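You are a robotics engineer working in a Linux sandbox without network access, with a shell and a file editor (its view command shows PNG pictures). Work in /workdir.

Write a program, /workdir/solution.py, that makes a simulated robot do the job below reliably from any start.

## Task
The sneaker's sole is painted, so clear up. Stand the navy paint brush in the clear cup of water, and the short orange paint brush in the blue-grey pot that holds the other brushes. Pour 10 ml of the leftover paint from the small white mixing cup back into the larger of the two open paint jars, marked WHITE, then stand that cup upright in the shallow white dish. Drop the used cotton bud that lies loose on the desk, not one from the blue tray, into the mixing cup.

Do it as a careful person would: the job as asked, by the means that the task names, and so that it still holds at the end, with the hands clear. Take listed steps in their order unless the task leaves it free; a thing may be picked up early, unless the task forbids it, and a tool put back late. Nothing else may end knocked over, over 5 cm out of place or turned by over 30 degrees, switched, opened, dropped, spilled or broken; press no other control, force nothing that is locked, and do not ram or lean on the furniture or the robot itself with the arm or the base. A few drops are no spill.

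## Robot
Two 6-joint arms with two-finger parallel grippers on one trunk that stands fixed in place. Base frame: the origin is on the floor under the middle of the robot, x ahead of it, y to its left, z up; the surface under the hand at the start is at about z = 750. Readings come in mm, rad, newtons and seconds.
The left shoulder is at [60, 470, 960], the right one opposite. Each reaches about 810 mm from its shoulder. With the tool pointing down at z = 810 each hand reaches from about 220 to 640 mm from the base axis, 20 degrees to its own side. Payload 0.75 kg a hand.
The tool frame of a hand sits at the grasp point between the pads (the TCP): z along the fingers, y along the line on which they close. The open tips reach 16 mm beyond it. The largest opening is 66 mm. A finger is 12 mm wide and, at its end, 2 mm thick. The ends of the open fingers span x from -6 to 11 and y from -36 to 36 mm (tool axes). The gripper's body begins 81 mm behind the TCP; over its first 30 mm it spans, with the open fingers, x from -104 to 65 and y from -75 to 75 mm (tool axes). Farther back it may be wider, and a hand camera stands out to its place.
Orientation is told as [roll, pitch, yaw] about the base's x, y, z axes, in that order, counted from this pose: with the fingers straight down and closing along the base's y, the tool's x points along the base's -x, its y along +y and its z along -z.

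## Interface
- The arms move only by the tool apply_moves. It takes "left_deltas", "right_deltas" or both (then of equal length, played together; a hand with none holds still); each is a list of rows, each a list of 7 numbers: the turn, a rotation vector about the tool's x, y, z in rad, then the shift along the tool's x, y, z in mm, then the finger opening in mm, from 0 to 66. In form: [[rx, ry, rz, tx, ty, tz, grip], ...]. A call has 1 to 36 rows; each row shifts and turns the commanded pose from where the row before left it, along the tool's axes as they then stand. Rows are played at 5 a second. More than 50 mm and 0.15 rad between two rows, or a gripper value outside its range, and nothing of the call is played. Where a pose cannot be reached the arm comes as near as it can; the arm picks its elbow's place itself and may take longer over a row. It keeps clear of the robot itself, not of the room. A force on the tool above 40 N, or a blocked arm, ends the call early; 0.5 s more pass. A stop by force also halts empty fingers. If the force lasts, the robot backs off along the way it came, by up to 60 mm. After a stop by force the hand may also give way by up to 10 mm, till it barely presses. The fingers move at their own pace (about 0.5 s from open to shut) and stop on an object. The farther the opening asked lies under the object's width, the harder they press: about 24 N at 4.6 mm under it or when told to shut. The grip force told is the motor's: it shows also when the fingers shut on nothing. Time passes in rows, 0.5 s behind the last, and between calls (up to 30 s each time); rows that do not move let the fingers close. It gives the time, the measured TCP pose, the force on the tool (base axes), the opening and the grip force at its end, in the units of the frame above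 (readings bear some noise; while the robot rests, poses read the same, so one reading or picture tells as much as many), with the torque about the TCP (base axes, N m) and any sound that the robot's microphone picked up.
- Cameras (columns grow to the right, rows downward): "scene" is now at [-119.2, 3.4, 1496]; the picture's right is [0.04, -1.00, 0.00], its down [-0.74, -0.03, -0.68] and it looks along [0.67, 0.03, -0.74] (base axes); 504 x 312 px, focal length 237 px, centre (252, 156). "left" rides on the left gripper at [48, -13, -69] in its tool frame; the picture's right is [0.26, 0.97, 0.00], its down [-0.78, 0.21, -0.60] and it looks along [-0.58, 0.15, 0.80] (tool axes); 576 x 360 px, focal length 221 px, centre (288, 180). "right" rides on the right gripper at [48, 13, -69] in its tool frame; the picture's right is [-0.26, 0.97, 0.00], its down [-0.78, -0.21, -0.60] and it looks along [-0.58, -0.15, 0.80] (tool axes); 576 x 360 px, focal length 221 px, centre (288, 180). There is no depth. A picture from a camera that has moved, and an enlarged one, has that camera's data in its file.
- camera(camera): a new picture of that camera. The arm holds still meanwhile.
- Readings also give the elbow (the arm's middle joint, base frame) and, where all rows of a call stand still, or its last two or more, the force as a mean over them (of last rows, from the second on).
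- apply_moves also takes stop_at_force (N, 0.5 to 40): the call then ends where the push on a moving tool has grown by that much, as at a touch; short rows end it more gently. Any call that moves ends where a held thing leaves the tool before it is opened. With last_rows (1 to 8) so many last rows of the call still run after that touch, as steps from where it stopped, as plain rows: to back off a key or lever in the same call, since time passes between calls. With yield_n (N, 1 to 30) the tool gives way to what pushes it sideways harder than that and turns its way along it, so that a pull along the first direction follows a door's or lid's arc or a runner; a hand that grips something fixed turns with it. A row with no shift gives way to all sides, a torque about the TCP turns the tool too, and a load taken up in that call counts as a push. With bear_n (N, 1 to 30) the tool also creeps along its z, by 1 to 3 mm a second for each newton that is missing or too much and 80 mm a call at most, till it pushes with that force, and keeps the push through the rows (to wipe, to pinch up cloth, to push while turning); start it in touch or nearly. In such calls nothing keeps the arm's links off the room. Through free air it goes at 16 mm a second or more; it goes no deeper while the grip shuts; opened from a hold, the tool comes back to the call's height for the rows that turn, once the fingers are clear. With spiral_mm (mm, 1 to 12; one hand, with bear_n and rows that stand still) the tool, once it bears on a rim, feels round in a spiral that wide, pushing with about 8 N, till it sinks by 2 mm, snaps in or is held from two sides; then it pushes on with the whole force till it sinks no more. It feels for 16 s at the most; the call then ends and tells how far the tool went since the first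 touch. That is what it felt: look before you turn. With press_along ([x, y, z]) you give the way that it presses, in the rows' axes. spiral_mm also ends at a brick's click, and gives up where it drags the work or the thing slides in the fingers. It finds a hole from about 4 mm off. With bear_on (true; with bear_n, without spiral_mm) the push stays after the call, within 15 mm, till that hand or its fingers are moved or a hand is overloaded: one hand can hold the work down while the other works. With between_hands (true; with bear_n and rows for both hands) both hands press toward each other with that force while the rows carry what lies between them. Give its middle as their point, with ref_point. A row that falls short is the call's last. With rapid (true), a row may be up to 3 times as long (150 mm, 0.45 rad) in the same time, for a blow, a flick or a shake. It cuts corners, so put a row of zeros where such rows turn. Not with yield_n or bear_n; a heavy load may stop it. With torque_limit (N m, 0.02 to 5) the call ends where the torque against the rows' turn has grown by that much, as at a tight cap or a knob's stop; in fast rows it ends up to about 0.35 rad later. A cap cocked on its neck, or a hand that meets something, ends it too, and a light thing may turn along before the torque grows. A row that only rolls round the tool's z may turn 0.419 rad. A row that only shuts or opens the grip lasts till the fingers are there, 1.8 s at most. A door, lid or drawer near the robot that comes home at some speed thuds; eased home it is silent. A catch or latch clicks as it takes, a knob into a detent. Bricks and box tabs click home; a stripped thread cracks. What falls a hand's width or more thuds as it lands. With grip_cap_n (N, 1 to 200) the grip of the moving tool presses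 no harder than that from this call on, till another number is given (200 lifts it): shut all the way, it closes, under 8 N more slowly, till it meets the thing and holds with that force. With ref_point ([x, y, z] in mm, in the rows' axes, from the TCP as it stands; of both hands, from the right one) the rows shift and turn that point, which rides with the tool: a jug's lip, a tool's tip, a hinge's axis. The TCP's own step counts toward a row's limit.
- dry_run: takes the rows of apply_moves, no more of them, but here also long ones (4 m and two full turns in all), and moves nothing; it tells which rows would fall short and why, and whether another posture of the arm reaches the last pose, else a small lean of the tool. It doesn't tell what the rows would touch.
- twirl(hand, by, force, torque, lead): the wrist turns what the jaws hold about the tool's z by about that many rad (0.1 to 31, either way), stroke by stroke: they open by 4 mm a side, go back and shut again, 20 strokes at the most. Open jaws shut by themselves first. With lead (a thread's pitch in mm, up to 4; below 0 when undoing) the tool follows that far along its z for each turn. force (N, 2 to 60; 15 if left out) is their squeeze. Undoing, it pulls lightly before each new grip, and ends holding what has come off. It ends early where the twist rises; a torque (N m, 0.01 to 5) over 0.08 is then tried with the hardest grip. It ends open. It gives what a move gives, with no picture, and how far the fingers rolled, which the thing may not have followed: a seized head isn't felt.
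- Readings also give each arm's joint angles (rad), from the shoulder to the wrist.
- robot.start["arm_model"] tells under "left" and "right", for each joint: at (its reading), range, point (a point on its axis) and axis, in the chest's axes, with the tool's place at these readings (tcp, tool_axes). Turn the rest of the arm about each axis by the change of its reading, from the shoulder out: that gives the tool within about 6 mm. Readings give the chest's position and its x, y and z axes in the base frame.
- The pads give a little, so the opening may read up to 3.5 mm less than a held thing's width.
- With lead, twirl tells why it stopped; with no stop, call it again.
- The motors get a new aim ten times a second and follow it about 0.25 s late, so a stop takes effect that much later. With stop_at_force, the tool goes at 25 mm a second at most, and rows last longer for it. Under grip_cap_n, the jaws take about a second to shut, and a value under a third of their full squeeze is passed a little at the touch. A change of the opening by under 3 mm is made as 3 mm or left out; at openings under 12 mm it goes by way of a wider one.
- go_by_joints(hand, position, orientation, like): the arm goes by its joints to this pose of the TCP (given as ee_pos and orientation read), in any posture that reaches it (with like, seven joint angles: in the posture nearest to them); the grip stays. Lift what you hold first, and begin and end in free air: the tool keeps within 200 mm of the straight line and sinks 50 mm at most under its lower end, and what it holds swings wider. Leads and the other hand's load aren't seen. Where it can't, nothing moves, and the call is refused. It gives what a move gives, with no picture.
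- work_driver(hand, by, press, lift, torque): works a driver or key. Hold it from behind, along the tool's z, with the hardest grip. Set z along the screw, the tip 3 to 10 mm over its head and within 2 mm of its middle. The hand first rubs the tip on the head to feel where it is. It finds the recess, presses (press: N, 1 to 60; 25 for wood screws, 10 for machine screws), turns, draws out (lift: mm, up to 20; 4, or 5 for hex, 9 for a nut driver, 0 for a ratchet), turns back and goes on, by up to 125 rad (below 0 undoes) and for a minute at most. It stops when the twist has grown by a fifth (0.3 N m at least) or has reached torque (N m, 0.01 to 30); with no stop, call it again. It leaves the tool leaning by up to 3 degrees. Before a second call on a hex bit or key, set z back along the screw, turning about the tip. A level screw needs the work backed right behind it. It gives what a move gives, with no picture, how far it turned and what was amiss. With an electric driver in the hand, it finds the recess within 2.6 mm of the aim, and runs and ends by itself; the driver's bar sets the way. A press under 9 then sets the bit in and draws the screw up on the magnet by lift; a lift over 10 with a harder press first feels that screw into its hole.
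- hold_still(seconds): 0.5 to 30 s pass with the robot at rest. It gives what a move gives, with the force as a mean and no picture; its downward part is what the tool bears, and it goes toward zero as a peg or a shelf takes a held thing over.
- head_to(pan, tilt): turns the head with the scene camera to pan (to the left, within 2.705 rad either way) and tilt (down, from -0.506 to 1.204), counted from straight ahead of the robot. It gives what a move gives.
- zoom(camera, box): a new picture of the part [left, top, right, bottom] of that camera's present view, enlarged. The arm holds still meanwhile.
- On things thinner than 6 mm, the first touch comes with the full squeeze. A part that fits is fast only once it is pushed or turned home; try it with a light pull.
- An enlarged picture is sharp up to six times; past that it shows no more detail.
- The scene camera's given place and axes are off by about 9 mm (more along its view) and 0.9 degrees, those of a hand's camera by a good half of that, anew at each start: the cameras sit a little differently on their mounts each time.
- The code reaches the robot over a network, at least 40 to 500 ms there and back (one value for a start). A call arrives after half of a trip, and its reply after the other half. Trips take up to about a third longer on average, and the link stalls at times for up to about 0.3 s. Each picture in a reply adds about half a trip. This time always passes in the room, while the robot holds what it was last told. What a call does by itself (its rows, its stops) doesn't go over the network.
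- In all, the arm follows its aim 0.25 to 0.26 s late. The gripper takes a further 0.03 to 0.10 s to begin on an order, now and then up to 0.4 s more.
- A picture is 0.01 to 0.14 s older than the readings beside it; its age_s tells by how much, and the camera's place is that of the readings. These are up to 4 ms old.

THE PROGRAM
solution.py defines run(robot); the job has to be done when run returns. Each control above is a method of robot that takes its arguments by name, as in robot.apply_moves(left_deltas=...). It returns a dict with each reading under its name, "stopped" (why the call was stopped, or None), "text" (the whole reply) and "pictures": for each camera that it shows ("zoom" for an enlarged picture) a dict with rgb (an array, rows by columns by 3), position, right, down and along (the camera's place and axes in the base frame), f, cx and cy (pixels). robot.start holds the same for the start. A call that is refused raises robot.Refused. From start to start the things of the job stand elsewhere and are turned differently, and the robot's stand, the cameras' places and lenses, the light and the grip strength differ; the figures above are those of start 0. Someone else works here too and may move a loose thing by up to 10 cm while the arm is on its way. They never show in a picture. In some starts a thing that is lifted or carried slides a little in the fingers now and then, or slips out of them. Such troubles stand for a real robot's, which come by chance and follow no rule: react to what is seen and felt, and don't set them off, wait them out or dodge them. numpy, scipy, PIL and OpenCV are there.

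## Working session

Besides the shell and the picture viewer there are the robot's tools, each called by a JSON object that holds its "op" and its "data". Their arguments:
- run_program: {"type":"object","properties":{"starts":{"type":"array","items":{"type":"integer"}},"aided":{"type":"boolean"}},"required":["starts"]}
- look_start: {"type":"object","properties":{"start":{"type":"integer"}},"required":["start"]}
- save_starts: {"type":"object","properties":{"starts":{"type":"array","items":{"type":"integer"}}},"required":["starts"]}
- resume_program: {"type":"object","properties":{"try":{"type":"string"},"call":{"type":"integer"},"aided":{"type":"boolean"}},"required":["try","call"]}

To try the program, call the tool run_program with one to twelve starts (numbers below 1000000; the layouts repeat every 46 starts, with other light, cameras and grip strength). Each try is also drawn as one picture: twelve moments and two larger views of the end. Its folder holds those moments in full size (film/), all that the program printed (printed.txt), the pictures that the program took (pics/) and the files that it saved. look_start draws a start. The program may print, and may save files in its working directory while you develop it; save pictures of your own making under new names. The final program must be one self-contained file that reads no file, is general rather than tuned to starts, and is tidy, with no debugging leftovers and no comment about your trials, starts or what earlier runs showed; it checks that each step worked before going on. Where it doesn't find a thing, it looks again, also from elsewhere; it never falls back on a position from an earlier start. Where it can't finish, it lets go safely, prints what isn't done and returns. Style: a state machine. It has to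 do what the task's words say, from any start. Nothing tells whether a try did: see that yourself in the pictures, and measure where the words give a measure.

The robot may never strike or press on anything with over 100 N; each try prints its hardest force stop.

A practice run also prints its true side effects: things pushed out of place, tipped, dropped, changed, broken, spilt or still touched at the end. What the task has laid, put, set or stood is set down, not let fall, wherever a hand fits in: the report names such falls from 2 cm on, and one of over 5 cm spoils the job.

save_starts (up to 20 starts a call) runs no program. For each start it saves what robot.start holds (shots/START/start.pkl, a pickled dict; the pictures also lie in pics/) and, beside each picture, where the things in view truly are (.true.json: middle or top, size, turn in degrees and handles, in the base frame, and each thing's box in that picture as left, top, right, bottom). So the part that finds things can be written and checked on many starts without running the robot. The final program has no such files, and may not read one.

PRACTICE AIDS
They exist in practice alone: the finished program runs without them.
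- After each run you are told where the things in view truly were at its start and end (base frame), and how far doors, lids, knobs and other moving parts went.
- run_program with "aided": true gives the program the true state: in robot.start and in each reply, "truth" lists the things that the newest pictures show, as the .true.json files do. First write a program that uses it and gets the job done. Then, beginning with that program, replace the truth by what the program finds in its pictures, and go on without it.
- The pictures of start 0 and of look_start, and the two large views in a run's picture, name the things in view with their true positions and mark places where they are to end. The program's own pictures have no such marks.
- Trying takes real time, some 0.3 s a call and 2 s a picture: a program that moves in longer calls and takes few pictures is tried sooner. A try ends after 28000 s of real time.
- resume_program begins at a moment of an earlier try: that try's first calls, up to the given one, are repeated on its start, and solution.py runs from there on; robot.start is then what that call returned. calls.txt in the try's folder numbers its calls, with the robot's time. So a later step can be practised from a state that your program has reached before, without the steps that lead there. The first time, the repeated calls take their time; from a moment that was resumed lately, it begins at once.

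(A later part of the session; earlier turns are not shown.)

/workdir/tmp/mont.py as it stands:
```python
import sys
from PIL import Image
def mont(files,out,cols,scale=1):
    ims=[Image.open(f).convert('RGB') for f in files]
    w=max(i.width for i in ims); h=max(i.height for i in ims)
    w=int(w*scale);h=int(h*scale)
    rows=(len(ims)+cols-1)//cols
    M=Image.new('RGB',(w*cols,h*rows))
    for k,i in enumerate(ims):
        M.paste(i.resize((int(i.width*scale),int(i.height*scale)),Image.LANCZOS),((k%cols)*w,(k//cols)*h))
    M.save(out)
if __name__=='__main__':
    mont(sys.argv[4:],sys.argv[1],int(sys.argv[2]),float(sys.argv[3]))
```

View /workdir/tmp/a.png

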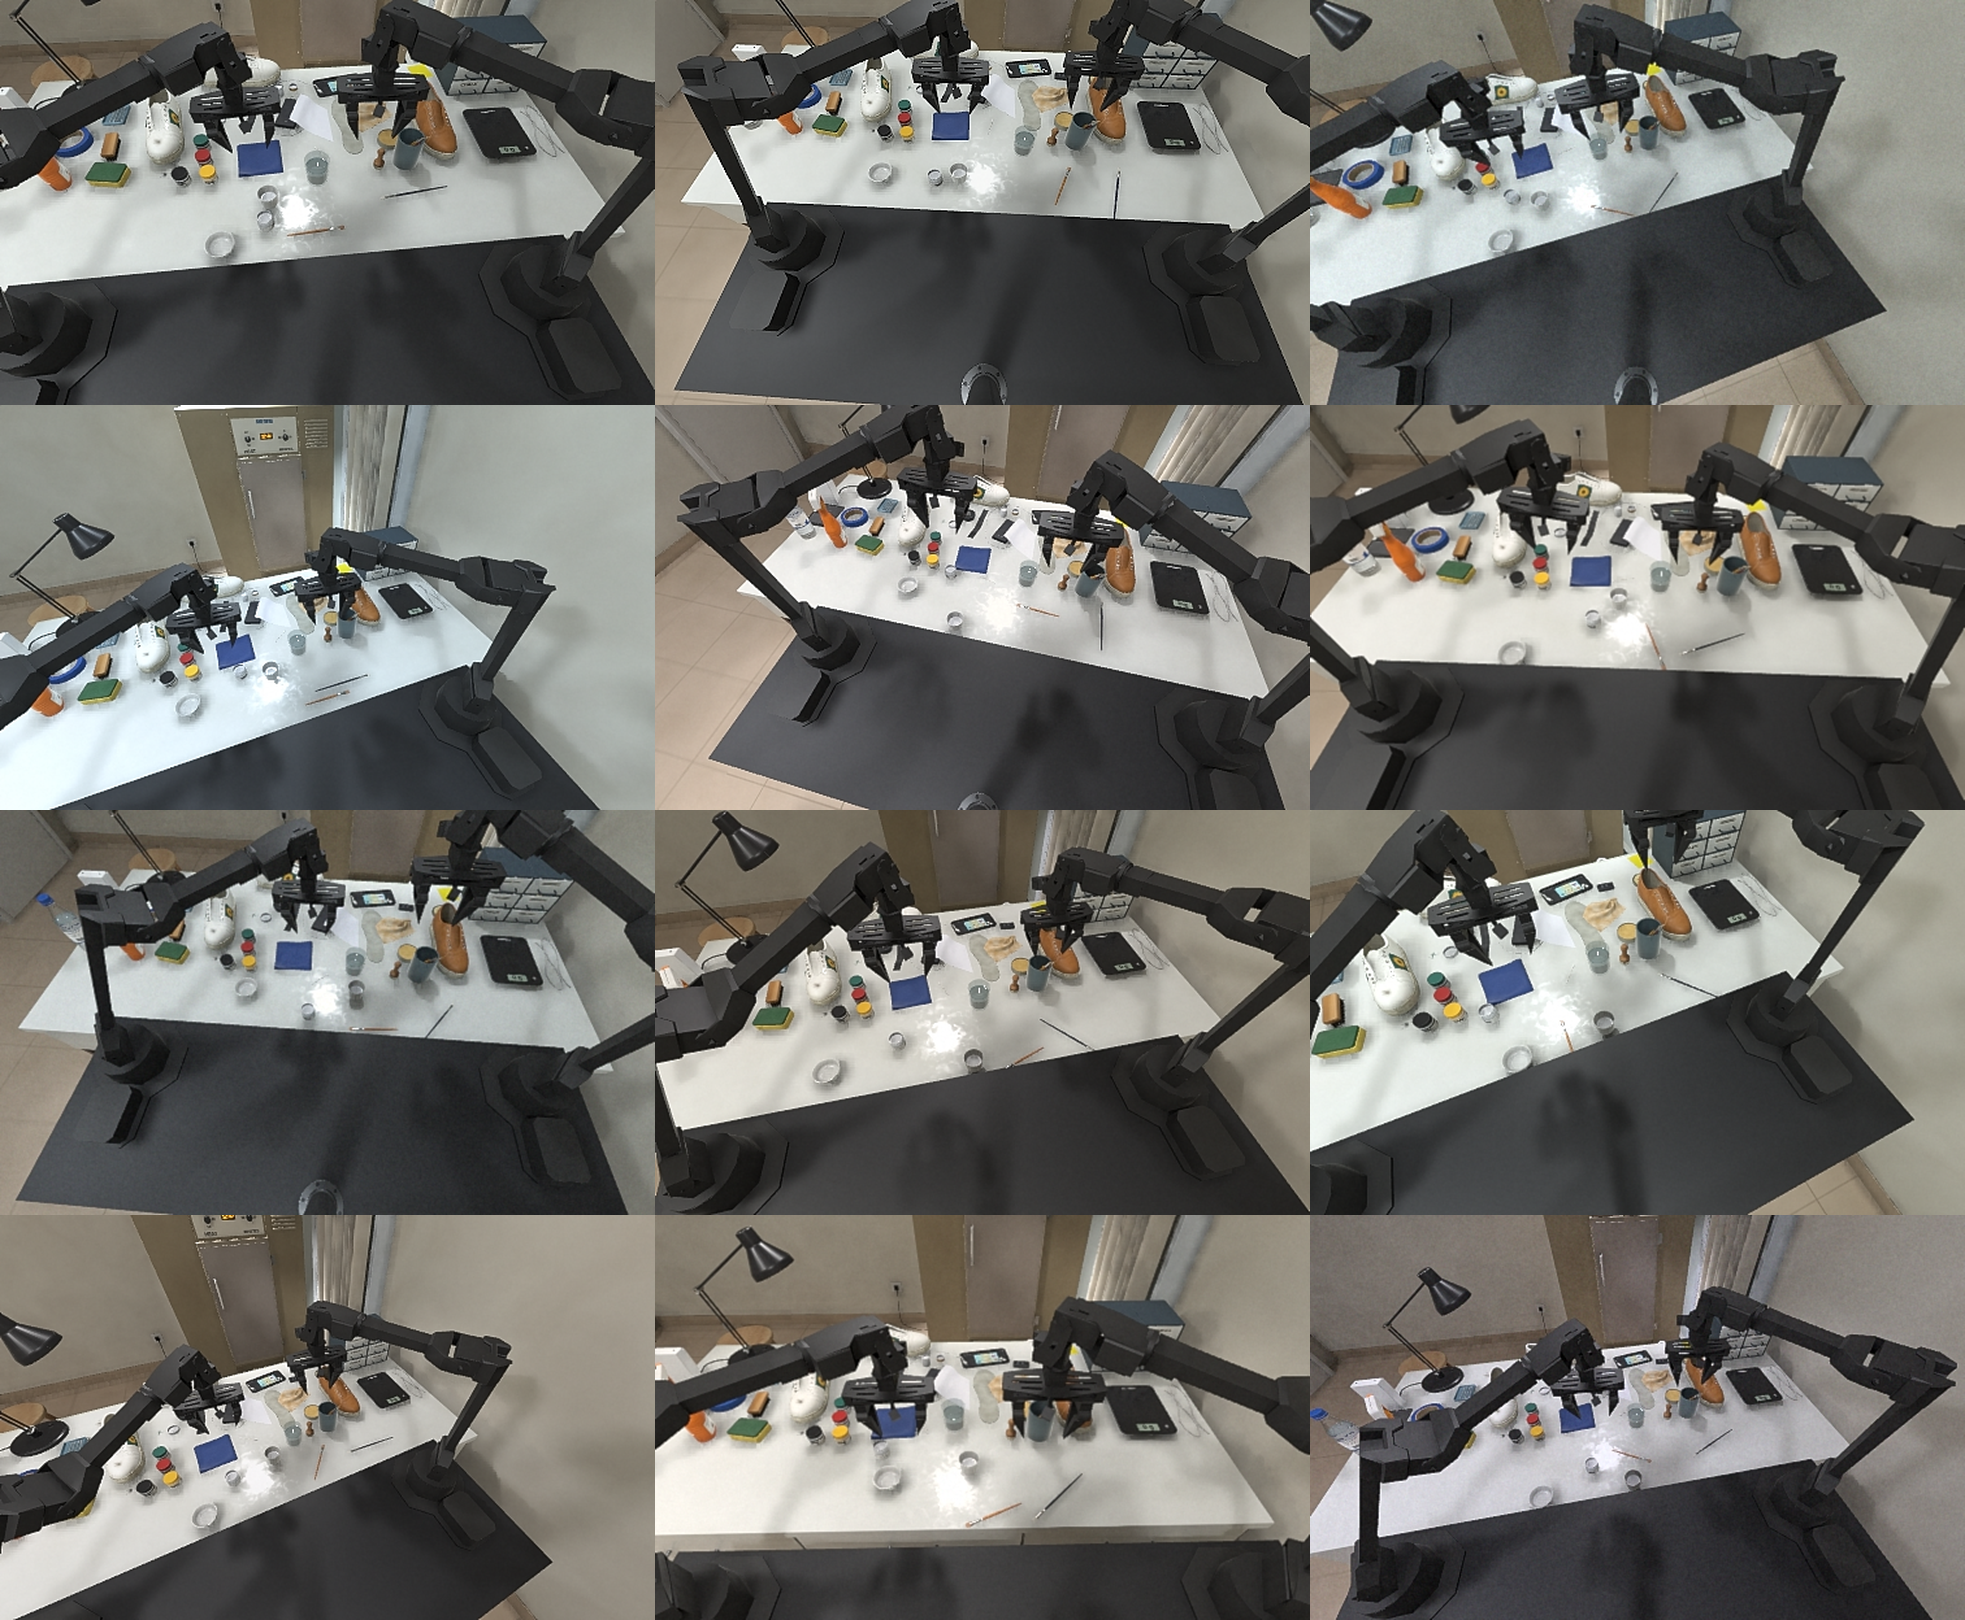

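```bash
cd /workdir; mkdir -p dev; cat > dev/base0.py <<'E'
import pickle, time
import numpy as np
from scipy.spatial.transform import Rotation as Rot
R0=np.diag([-1.,1,-1])
def rpy2R(o): return Rot.from_euler('xyz',o).as_matrix()@R0
def R2rpy(R): return Rot.from_matrix(R@R0.T).as_euler('xyz')
def Rz(a): return Rot.from_euler('z',np.radians(a)).as_matrix()
def Ry(a): return Rot.from_euler('y',np.radians(a)).as_matrix()
def Rx(a): return Rot.from_euler('x',np.radians(a)).as_matrix()
class Bot:
    def __init__(s,robot):
        s.r=robot; s.last=robot.start; s.log=[('start',{},robot.start)]
        s.cmd={h:(np.array(robot.start[h+'_ee_pos']),rpy2R(robot.start[h+'_orientation'])) for h in('left','right')}
        s.grip={'left':66,'right':66}
    def call(s,name,tag='',**k):
        t=time.time()
        o=getattr(s.r,name)(**k)
        o['tag']=tag; o['cmd']=dict(s.cmd)
        s.log.append((name,k,o))
        if 'left_ee_pos' in o: s.last=o
        return o
    def pose(s,h): return np.array(s.last[h+'_ee_pos']),rpy2R(s.last[h+'_orientation'])
    def rows(s,h,p,R,grip=None,step=40,astep=0.14):
        p0,Rc=s.cmd[h]; p=np.array(p,float)
        rv=Rot.from_matrix(Rc.T@R).as_rotvec()
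        n=int(max(1,np.ceil(np.linalg.norm(p-p0)/step),np.ceil(np.linalg.norm(rv)/astep)))
        g=s.grip[h] if grip is None else grip
        out=[]
        for i in range(n):
            out.append([*(rv/n),*(Rc.T@(p-p0)/n),g]); Rc=Rc@Rot.from_rotvec(rv/n).as_matrix()
        return [[float(x) for x in r] for r in out],g
    def move(s,h,p,R,grip=None,step=40,astep=0.14,tag='',**k):
        rows,g=s.rows(h,p,R,grip,step,astep)
        s.cmd[h]=(np.array(p,float),R); s.grip[h]=g
        for i in range(0,len(rows),36):
            o=s.call('apply_moves',tag,**{h+'_deltas':rows[i:i+36]},**k)
        pm,Rm=s.pose(h)
        print(len(s.log)-1,tag,h,'t',o['clock'],'err',np.round(pm-p,1),np.round(np.degrees(Rot.from_matrix(Rm@R.T).as_rotvec()),1),'F',o[h+'_contact_force'],'g',o[h+'_grip_width'],o[h+'_gripper_force'],o['stopped'],list(o.get('pictures',{})))
        return o
    def zoomat(s,cam,pic,P,k=4,tag=''):
        d=np.array(P)-pic['position']; z=d@pic['along']
        u=pic['cx']+pic['f']*(d@pic['right'])/z; v=pic['cy']+pic['f']*(d@pic['down'])/z
        H,W=pic['rgb'].shape[:2]; w=W/k; h=H/k
        l=np.clip(u-w/2,0,W-w); t=np.clip(v-h/2,0,H-h)
        return s.call('zoom',tag,camera=cam,box=[int(l),int(t),int(l+w),int(t+h)])
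    def save(s): pickle.dump(s.log,open('log.pkl','wb'))
E
cat > dev/e1.py <<'E'
def run(robot):
    b=Bot(robot)
    try:
        T={t['name']:t for t in robot.start['truth']} if isinstance(robot.start['truth'],list) else None
        print(robot.start['truth'])
        cup=np.array([343,189,773.]); jar=np.array([439,181,771.]); dish=np.array([314,403,764.]); bud=np.array([514,84,752.])
        o=b.move('left',cup+[-40,0,110],Ry(30)@R0,tag='a'); print(o['text']); print(o.keys())
        o=b.call('camera',camera='left'); print(o['text']); print(o.keys()); pic=o['pictures']['left']
        o=b.zoomat('left',pic,cup,3); print(o['text']); print({k:(v.shape if k=='rgb' else v) for k,v in o['pictures']['zoom'].items()})
        print(o.get('truth'))
        b.move('left',jar+[-30,0,90],Ry(20)@R0,tag='b')
        pic=b.call('camera',camera='left')['pictures']['left']
        b.zoomat('left',pic,jar,3)
        b.zoomat('left',pic,bud,3)
        b.move('left',jar+[-60,0,70],Ry(0)@R0,tag='c')
        pic=b.call('camera',camera='left')['pictures']['left']
        b.zoomat('left',pic,jar,4)
        b.move('left',dish+[-30,0,130],Ry(20)@R0,tag='d')
        pic=b.call('camera',camera='left')['pictures']['left']
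        b.zoomat('left',pic,dish,2.5)
        o=b.move('right',[420,-225,1000],Ry(10)@R0,tag='e')
        pic=b.call('camera',camera='right')['pictures']['right']
        b.zoomat('right',pic,[505,-225,840],2.5)
        b.zoomat('right',pic,[391,-273,753],2)
        o=b.move('right',[400,-30,930],Ry(0)@R0,tag='f')
        pic=b.call('camera',camera='right')['pictures']['right']
        b.zoomat('right',pic,[490,-2,800],3)
        b.move('left',[300,470,1000],R0); b.move('right',[300,-470,1000],R0)
        pic=b.call('camera',camera='scene')['pictures']['scene']
        b.zoomat('scene',pic,[420,180,760],4)
        b.zoomat('scene',pic,[420,-150,760],4)
        b.zoomat('scene',pic,[420,0,760],2)
        o=b.call('dry_run',left_deltas=[[0,0,0,0,0,300,66],[0,0,0,-500,0,0,66]]); print(o)
    finally:
        b.save()
E
cat dev/base0.py dev/e1.py > solution.py
```

```text
(no output)
```

{"op": "run_program", "data": {"starts": [0], "aided": true}}

```text
start 0: the program ran to its end; ended at 16 s after 27 calls; force stops 0; side effects: none; picture: runs/003_start0/film.png
truly, at the start (base frame, mm): navy paint brush middle [391.0, -273.0, 753.0], turned 79.0 degrees; rinsing cup middle [490.0, -2.0, 793.0], turned -123.0 degrees; short orange paint brush middle [296.0, 21.0, 753.0], turned 166.0 degrees; brush pot middle [505.0, -225.0, 800.0], turned 180.0 degrees; mixing cup middle [343.0, 189.0, 773.0], turned 171.0 degrees; white paint jar middle [439.0, 181.0, 771.0], turned 26.0 degrees; white paint dish middle [314.0, 403.0, 764.0], turned 56.0 degrees; cotton bud middle [514.0, 84.0, 752.0], turned -163.0 degrees; red paint brush middle [485.0, -232.0, 838.0], turned 179.0 degrees; yellow paint brush middle [484.0, -219.0, 837.0], turned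 -178.0 degrees; wax dauber middle [492.0, -142.0, 785.0], turned -180.0 degrees; yellow jar cap middle [484.0, 346.0, 789.0], turned -90.0 degrees; yellow paint jar middle [484.0, 346.0, 771.0], turned -90.0 degrees; folded cleaning cloth middle [555.0, 210.0, 753.0], its own corners [[617.0, 280.0, 751.0], [610.0, 281.0, 753.0], [611.0, 277.0, 754.0], [615.0, 273.0, 756.0]], 27% lying open; black jar cap middle [486.0, 422.0, 789.0], turned -90.0 degrees; red jar cap middle [547.0, 366.0, 789.0], turned -90.0 degrees
truly, at the end (base frame, mm): navy paint brush middle [391.0, -273.0, 753.0], turned 79.0 degrees; rinsing cup middle [490.0, -2.0, 793.0], turned -123.0 degrees; short orange paint brush middle [296.0, 21.0, 753.0], turned 166.0 degrees; brush pot middle [505.0, -225.0, 800.0], turned 180.0 degrees; mixing cup middle [343.0, 189.0, 773.0], turned 171.0 degrees; white paint jar middle [439.0, 181.0, 771.0], turned 26.0 degrees; white paint dish middle [314.0, 403.0, 764.0], turned 56.0 degrees; cotton bud middle [514.0, 84.0, 752.0], turned -163.0 degrees; black jar cap middle [486.0, 422.0, 789.0], turned -90.0 degrees; black paint jar middle [486.0, 422.0, 771.0], turned -90.0 degrees; yellow jar cap middle [484.0, 346.0, 789.0], turned -90.0 degrees; yellow paint jar middle [484.0, 346.0, 771.0], turned -90.0 degrees; red paint brush middle [485.0, -232.0, 838.0], turned 179.0 degrees; kitchen scale tare button middle [504.0, -605.0, 769.0], slid to -0.0 (shut 0.0, open 2.0); red jar cap middle [547.0, 366.0, 789.0], turned -90.0 degrees; yellow paint brush middle [484.0, -219.0, 837.0], turned -178.0 degrees
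truly, parts that move: kitchen scale tare button slides from 0 (shut) to 2 (open) mm: -0 at the start, -0 to -0 on the way, -0 at the end
p_z': [749.0, 758.0]}, {'name': 'rinsing cup', 'centre': [490.0, -2.0, 793.0], 'size': [68.0, 66.0, 85.0], 'yaw': -123.0, 'tilt': 0, 'foot_top_z': [750.0, 835.0]}, {'name': 'short orange paint brush', 'centre': [296.0, 21.0, 753.0], 'size': [150.0, 12.0, 7.0], 'yaw': 166.0, 'tilt': 1, 'foot_top_z': [749.0, 758.0]}, {'name': 'brush pot', 'centre': [505.0, -225.0, 800.0], 'size': [76.0, 76.0, 100.0], 'yaw': 180.0, 'tilt': 0, 'foot_top_z': [750.0, 850.0]}, {'name': 'mixing cup', 'centre': [343.0, 189.0, 773.0], 'size': [54.0, 53.0, 45.0], 'yaw': 171.0, 'tilt': 0, 'foot_top_z': [750.0, 795.0]}, {'name': 'white paint jar', 'centre': [439.0, 181.0, 771.0], 'size': [42.0, 42.0, 42.0], 'yaw': 26.0, 'tilt': 0, 'foot_top_z': [750.0, 792.0]}, {'name': 'white paint dish', 'centre': [314.0, 403.0, 764.0], 'size': [72.0, 70.0, 29.0], 'yaw': 56.0, 'tilt': 0, 'foot_top_z': [750.0, 779.0]}, {'name': 'cotton bud', 'centre': [514.0, 84.0, 752.0], 'size': [72.0, 5.0, 5.0], 'yaw': -163.0, 'tilt': 0, 'foot_top_z': [750.0, 755.0]}, {'name': 'black jar cap', 'centre': [486.0, 422.0, 789.0], 'size': [44.0, 43.0, 12.0], 'yaw': -90.0, 'tilt': 0, 'foot_top_z': [783.0, 795.0]}, {'name': 'black paint jar', 'centre': [486.0, 422.0, 771.0], 'size': [42.0, 42.0, 42.0], 'yaw': -90.0, 'tilt': 0, 'foot_top_z': [750.0, 792.0]}, {'name': 'yellow jar cap', 'centre': [484.0, 346.0, 789.0], 'size': [44.0, 43.0, 12.0], 'yaw': -90.0, 'tilt': 0, 'foot_top_z': [783.0, 795.0]}, {'name': 'yellow paint jar', 'centre': [484.0, 346.0, 771.0], 'size': [42.0, 42.0, 42.0], 'yaw': -90.0, 'tilt': 0, 'foot_top_z': [750.0, 792.0]}, {'name': 'red paint brush', 'centre': [485.0, -232.0, 838.0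], 'size': [190.0, 13.0, 7.0], 'yaw': 179.0, 'tilt': 58, 'foot_top_z': [755.0, 920.0]}, {'name': 'kitchen scale tare button', 'centre': [504.0, -605.0, 769.0], 'handles': [[504.0, -605.0, 771.0]], 'moves': 'slides', 'axis': [0.0, 0.0, -1.0], 'now': -0.0, 'shut_open': [0.0, 2.0]}, {'name': 'red jar cap', 'centre': [547.0, 366.0, 789.0], 'size': [44.0, 43.0, 12.0], 'yaw': -90.0, 'tilt': 0, 'foot_top_z': [783.0, 795.0]}, {'name': 'yellow paint brush', 'centre': [484.0, -219.0, 837.0], 'size': [190.0, 7.0, 7.0], 'yaw': -178.0, 'tilt': 58, 'foot_top_z': [755.0, 920.0]}], 'pictures': {}, 'tag': '', 'cmd': {'left': (array([ 300.,  470., 1000.]), array([[-1.,  0.,  0.],
       [ 0.,  1.,  0.],
       [ 0.,  0., -1.]])), 'right': (array([ 300., -470., 1000.]), array([[-1.,  0.,  0.],
       [ 0.,  1.,  0.],
       [ 0.,  0., -1.]]))}}
```

```bash
cd /workdir; ls runs/003_start0 runs/003_start0/*/; cat runs/003_start0/calls.txt; cut -c1-400 runs/003_start0/printed.txt
```

```text
runs/003_start0:
calls.txt
film
film.png
log.pkl
pics
printed.txt
solution.py

runs/003_start0/film/:
00_0s.png
01_0s.png
02_7s.png
03_7s.png
04_7s.png
05_12s.png
06_12s.png
07_15s.png
08_15s.png
09_15s.png
10_16s.png
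11_16s.png

runs/003_start0/pics/:
000_left.json
000_left.png
000_right.json
000_right.png
000_scene.json
000_scene.png
002_left.json
002_left.png
003_zoom.json
003_zoom.png
005_left.json
005_left.png
006_zoom.json
006_zoom.png
007_zoom.json
007_zoom.png
009_left.json
009_left.png
010_zoom.json
010_zoom.png
013_left.json
013_left.png
014_zoom.json
014_zoom.png
016_right.json
016_right.png
017_zoom.json
017_zoom.png
018_zoom.json
018_zoom.png
020_right.json
020_right.png
021_zoom.json
021_zoom.png
025_scene.json
025_scene.png
026_zoom.json
026_zoom.png
027_zoom.json
027_zoom.png
028_zoom.json
028_zoom.png
1 1.6 s apply_moves
2 1.6 s camera
3 1.7 s zoom
4 2.9 s apply_moves
5 3.0 s camera
6 3.1 s zoom
7 3.2 s zoom
8 4.4 s apply_moves
9 4.4 s camera
10 4.5 s zoom
11 6.6 s apply_moves
12 6.6 s camera
13 6.7 s zoom
14 8.5 s apply_moves
15 8.6 s camera
16 8.7 s zoom
17 8.8 s zoom
18 10.6 s apply_moves
19 10.7 s camera
20 10.8 s zoom
21 12.2 s apply_moves
22 15.1 s apply_moves
23 15.2 s camera
24 15.3 s zoom
25 15.4 s zoom
26 15.5 s zoom
27 15.6 s dry_run
[{'name': 'navy paint brush', 'centre': [391.0, -273.0, 753.0], 'size': [200.0, 8.0, 7.0], 'yaw': 79.0, 'tilt': 0, 'foot_top_z': [749.0, 758.0]}, {'name': 'rinsing cup', 'centre': [490.0, -2.0, 793.0], 'size': [68.0, 66.0, 85.0], 'yaw': -123.0, 'tilt': 0, 'foot_top_z': [750.0, 835.0]}, {'name': 'short orange paint brush', 'centre': [296.0, 21.0, 753.0], 'size': [150.0, 12.0, 7.0], 'yaw': 166.0, 't
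1 a left t 1.6 err [ 2.1 -1.2  6.9] [-0.4 -0.9 -0.1] F [1.8, -1.2, 4.6] g 66.0 0.0 None []
clock: 1.6
left_ee_pos: [305.1, 187.8, 889.9]
left_orientation: [-0.007, 0.508, -0.005]
left_contact_force: [1.8, -1.2, 4.6]
left_torque: [0.28, 0.27, -0.12]
left_grip_width: 66.0
left_gripper_force: 0.0
left_joint angles: [0.688, 0.431, 0.0, 1.637, 0.319, 1.482, 0.588]
left_elbow: [199.0, 356.1, 1207.8]
right_ee_pos: [274.6, -93.4, 1085.0]
right_orientation: [-0.01, 0.005, 0.002]
right_contact_force: [-2.3, -2.8, -4.0]
right_torque: [0.2, -0.25, -0.04]
right_grip_width: 66.0
right_gripper_force: 0.0
right_joint angles: [1.052, 0.281, 0.0, 1.112, 0.002, 1.761, 1.051]
right_elbow: [129.9, -348.1, 1232.0]
left joints allow a turn about the tool's z of: [3.491, -2.443]
chest position: [0.1, 0.1, 959.9]
chest axes: [[1.0, 0.0, 0.0], [0.0, 1.0, 0.0], [0.0, 0.0, 1.0]]
head pan, tilt: [0.038, 0.829]
dict_keys(['stopped', 'text', 'clock', 'left_ee_pos', 'left_orientation', 'left_contact_force', 'left_torque', 'left_grip_width', 'left_gripper_force', 'left_joint angles', 'left_elbow', 'right_ee_pos', 'right_orientation', 'right_contact_force', 'right_torque', 'right_grip_width', 'right_gripper_force', 'right_joint angles', 'right_elbow', "left joints allow a turn about the tool's z of", 'chest 
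taken
dict_keys(['stopped', 'text', 'taken', 'truth', 'pictures', 'tag', 'cmd'])
3.00 times; it has an f, cx and cy of its own
{'position': array([297.8, 175.2, 974. ]), 'right': array([-0.2222,  0.9677,  0.1189]), 'down': array([0.9687, 0.2053, 0.1398]), 'along': array([ 0.1109,  0.1463, -0.983 ]), 'f': 662.4, 'cx': 357.0, 'cy': 123.0, 'age_s': 0.036, 'rgb': (360, 576, 3)}
[{'name': 'navy paint brush', 'centre': [391.0, -273.0, 753.0], 'size': [200.0, 8.0, 7.0], 'yaw': 79.0, 'tilt': 0, 'foot_top_z': [749.0, 758.0]}, {'name': 'rinsing cup', 'centre': [490.0, -2.0, 793.0], 'size': [68.0, 66.0, 85.0], 'yaw': -123.0, 'tilt': 0, 'foot_top_z': [750.0, 835.0]}, {'name': 'short orange paint brush', 'centre': [296.0, 21.0, 753.0], 'size': [150.0, 12.0, 7.0], 'yaw': 166.0, 't
4 b left t 2.9 err [-7.2  1.4  3.3] [ 0.   0.4 -0.1] F [-14.3, 8.9, 2.2] g 66.0 0.0 None []
8 c left t 4.4 err [ -3.    1.7 -11.8] [ 0.9  1.8 -0.1] F [12.9, -11.6, -5.7] g 66.0 0.1 None []
11 d left t 6.6 err [ 1.1 -6.8 -5.7] [-0.6  0.3  0. ] F [13.2, -4.0, -4.6] g 66.0 0.2 None []
14 e right t 8.5 err [-4.  -1.3  2.7] [ 0.3  0.2 -0.1] F [-16.8, -10.3, -5.4] g 66.0 0.0 None []
18 f right t 10.6 err [-2.  -1.8  3.5] [ 0.4  0.3 -0.1] F [-19.3, -23.6, -6.4] g 66.0 0.0 None []
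21  left t 12.2 err [-1.5 -2.5 -6.6] [-0.9  1.4  0.2] F [2.3, 0.2, -8.7] g 66.0 0.1 None []
22  right t 15.1 err [ 4.8  6.3 -6. ] [ 1.   0.5 -0.1] F [13.8, 0.4, 2.5] g 66.0 0.2 None []
{'stopped': None, 'text': 'left hand would fall short: row 2 (row 2: joint 2 at its end (1 is at the shoulder); short by 158.0 mm and 0.0 rad; no clear posture reaches the last pose from here)', 'left hand would fall short': 'row 2 (row 2: joint 2 at its end (1 is at the shoulder); short by 158.0 mm and 0.0 rad; no clear posture reaches the last pose from here)', 'truth': [{'name': 'navy paint bru
       [ 0.,  1.,  0.],
       [ 0.,  0., -1.]])), 'right': (array([ 300., -470., 1000.]), array([[-1.,  0.,  0.],
       [ 0.,  1.,  0.],
       [ 0.,  0., -1.]]))}}
```

View /workdir/runs/003_start0/film.png

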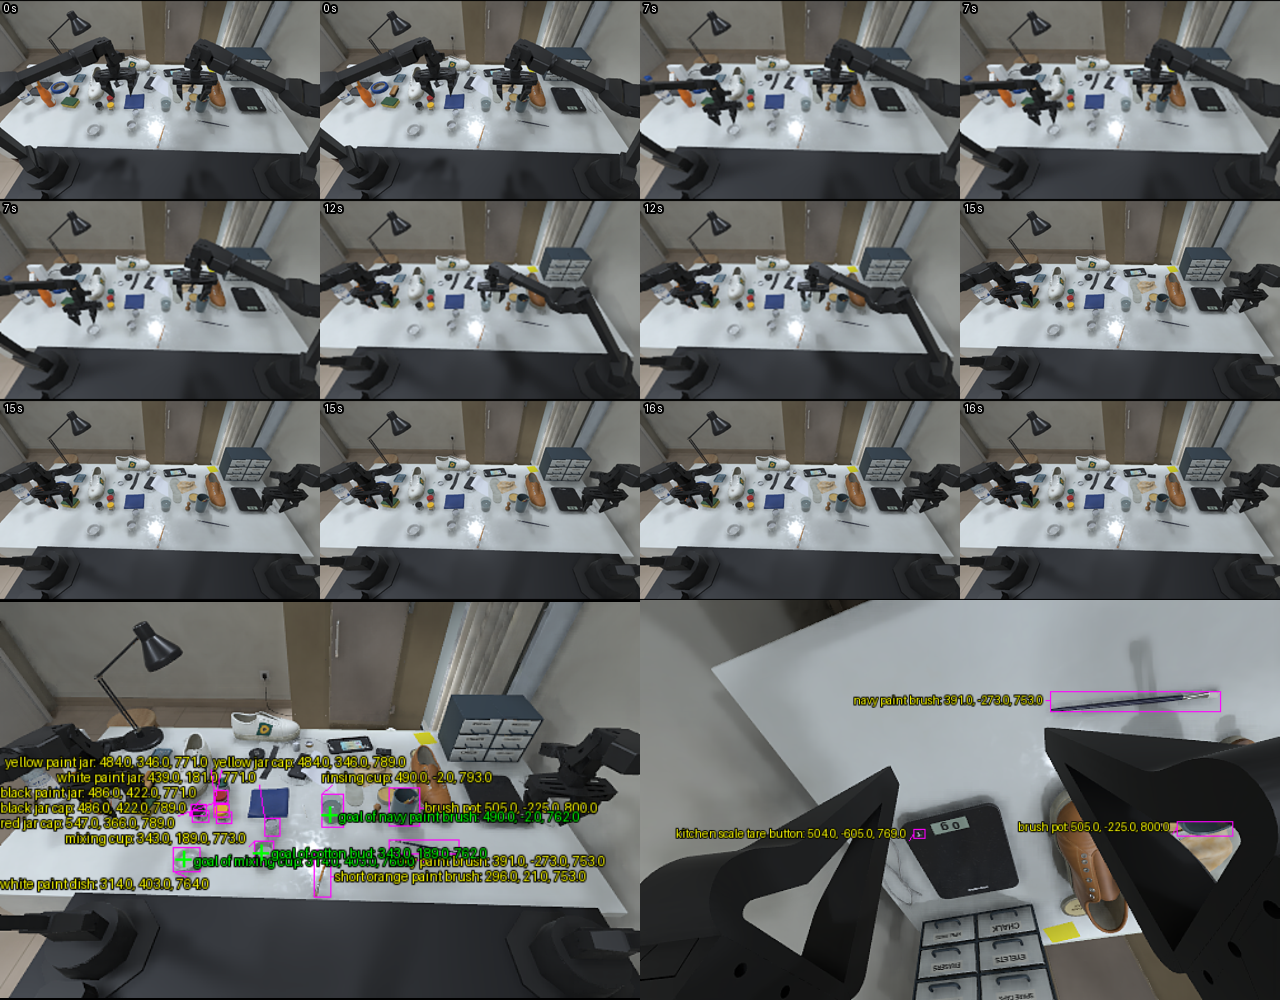

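```bash
cd /workdir; P=runs/003_start0/pics; python3 tmp/mont.py tmp/a.png 2 1.6 $P/002_left.png $P/003_zoom.png $P/005_left.png $P/006_zoom.png $P/007_zoom.png $P/010_zoom.png;  python3 tmp/mont.py tmp/b.png 2 1.6 $P/014_zoom.png $P/016_right.png $P/017_zoom.png $P/018_zoom.png $P/020_right.png $P/021_zoom.png; python3 tmp/mont.py tmp/c.png 2 1.8 $P/025_scene.png $P/026_zoom.png $P/027_zoom.png $P/028_zoom.png
```

```text
(no output)
```

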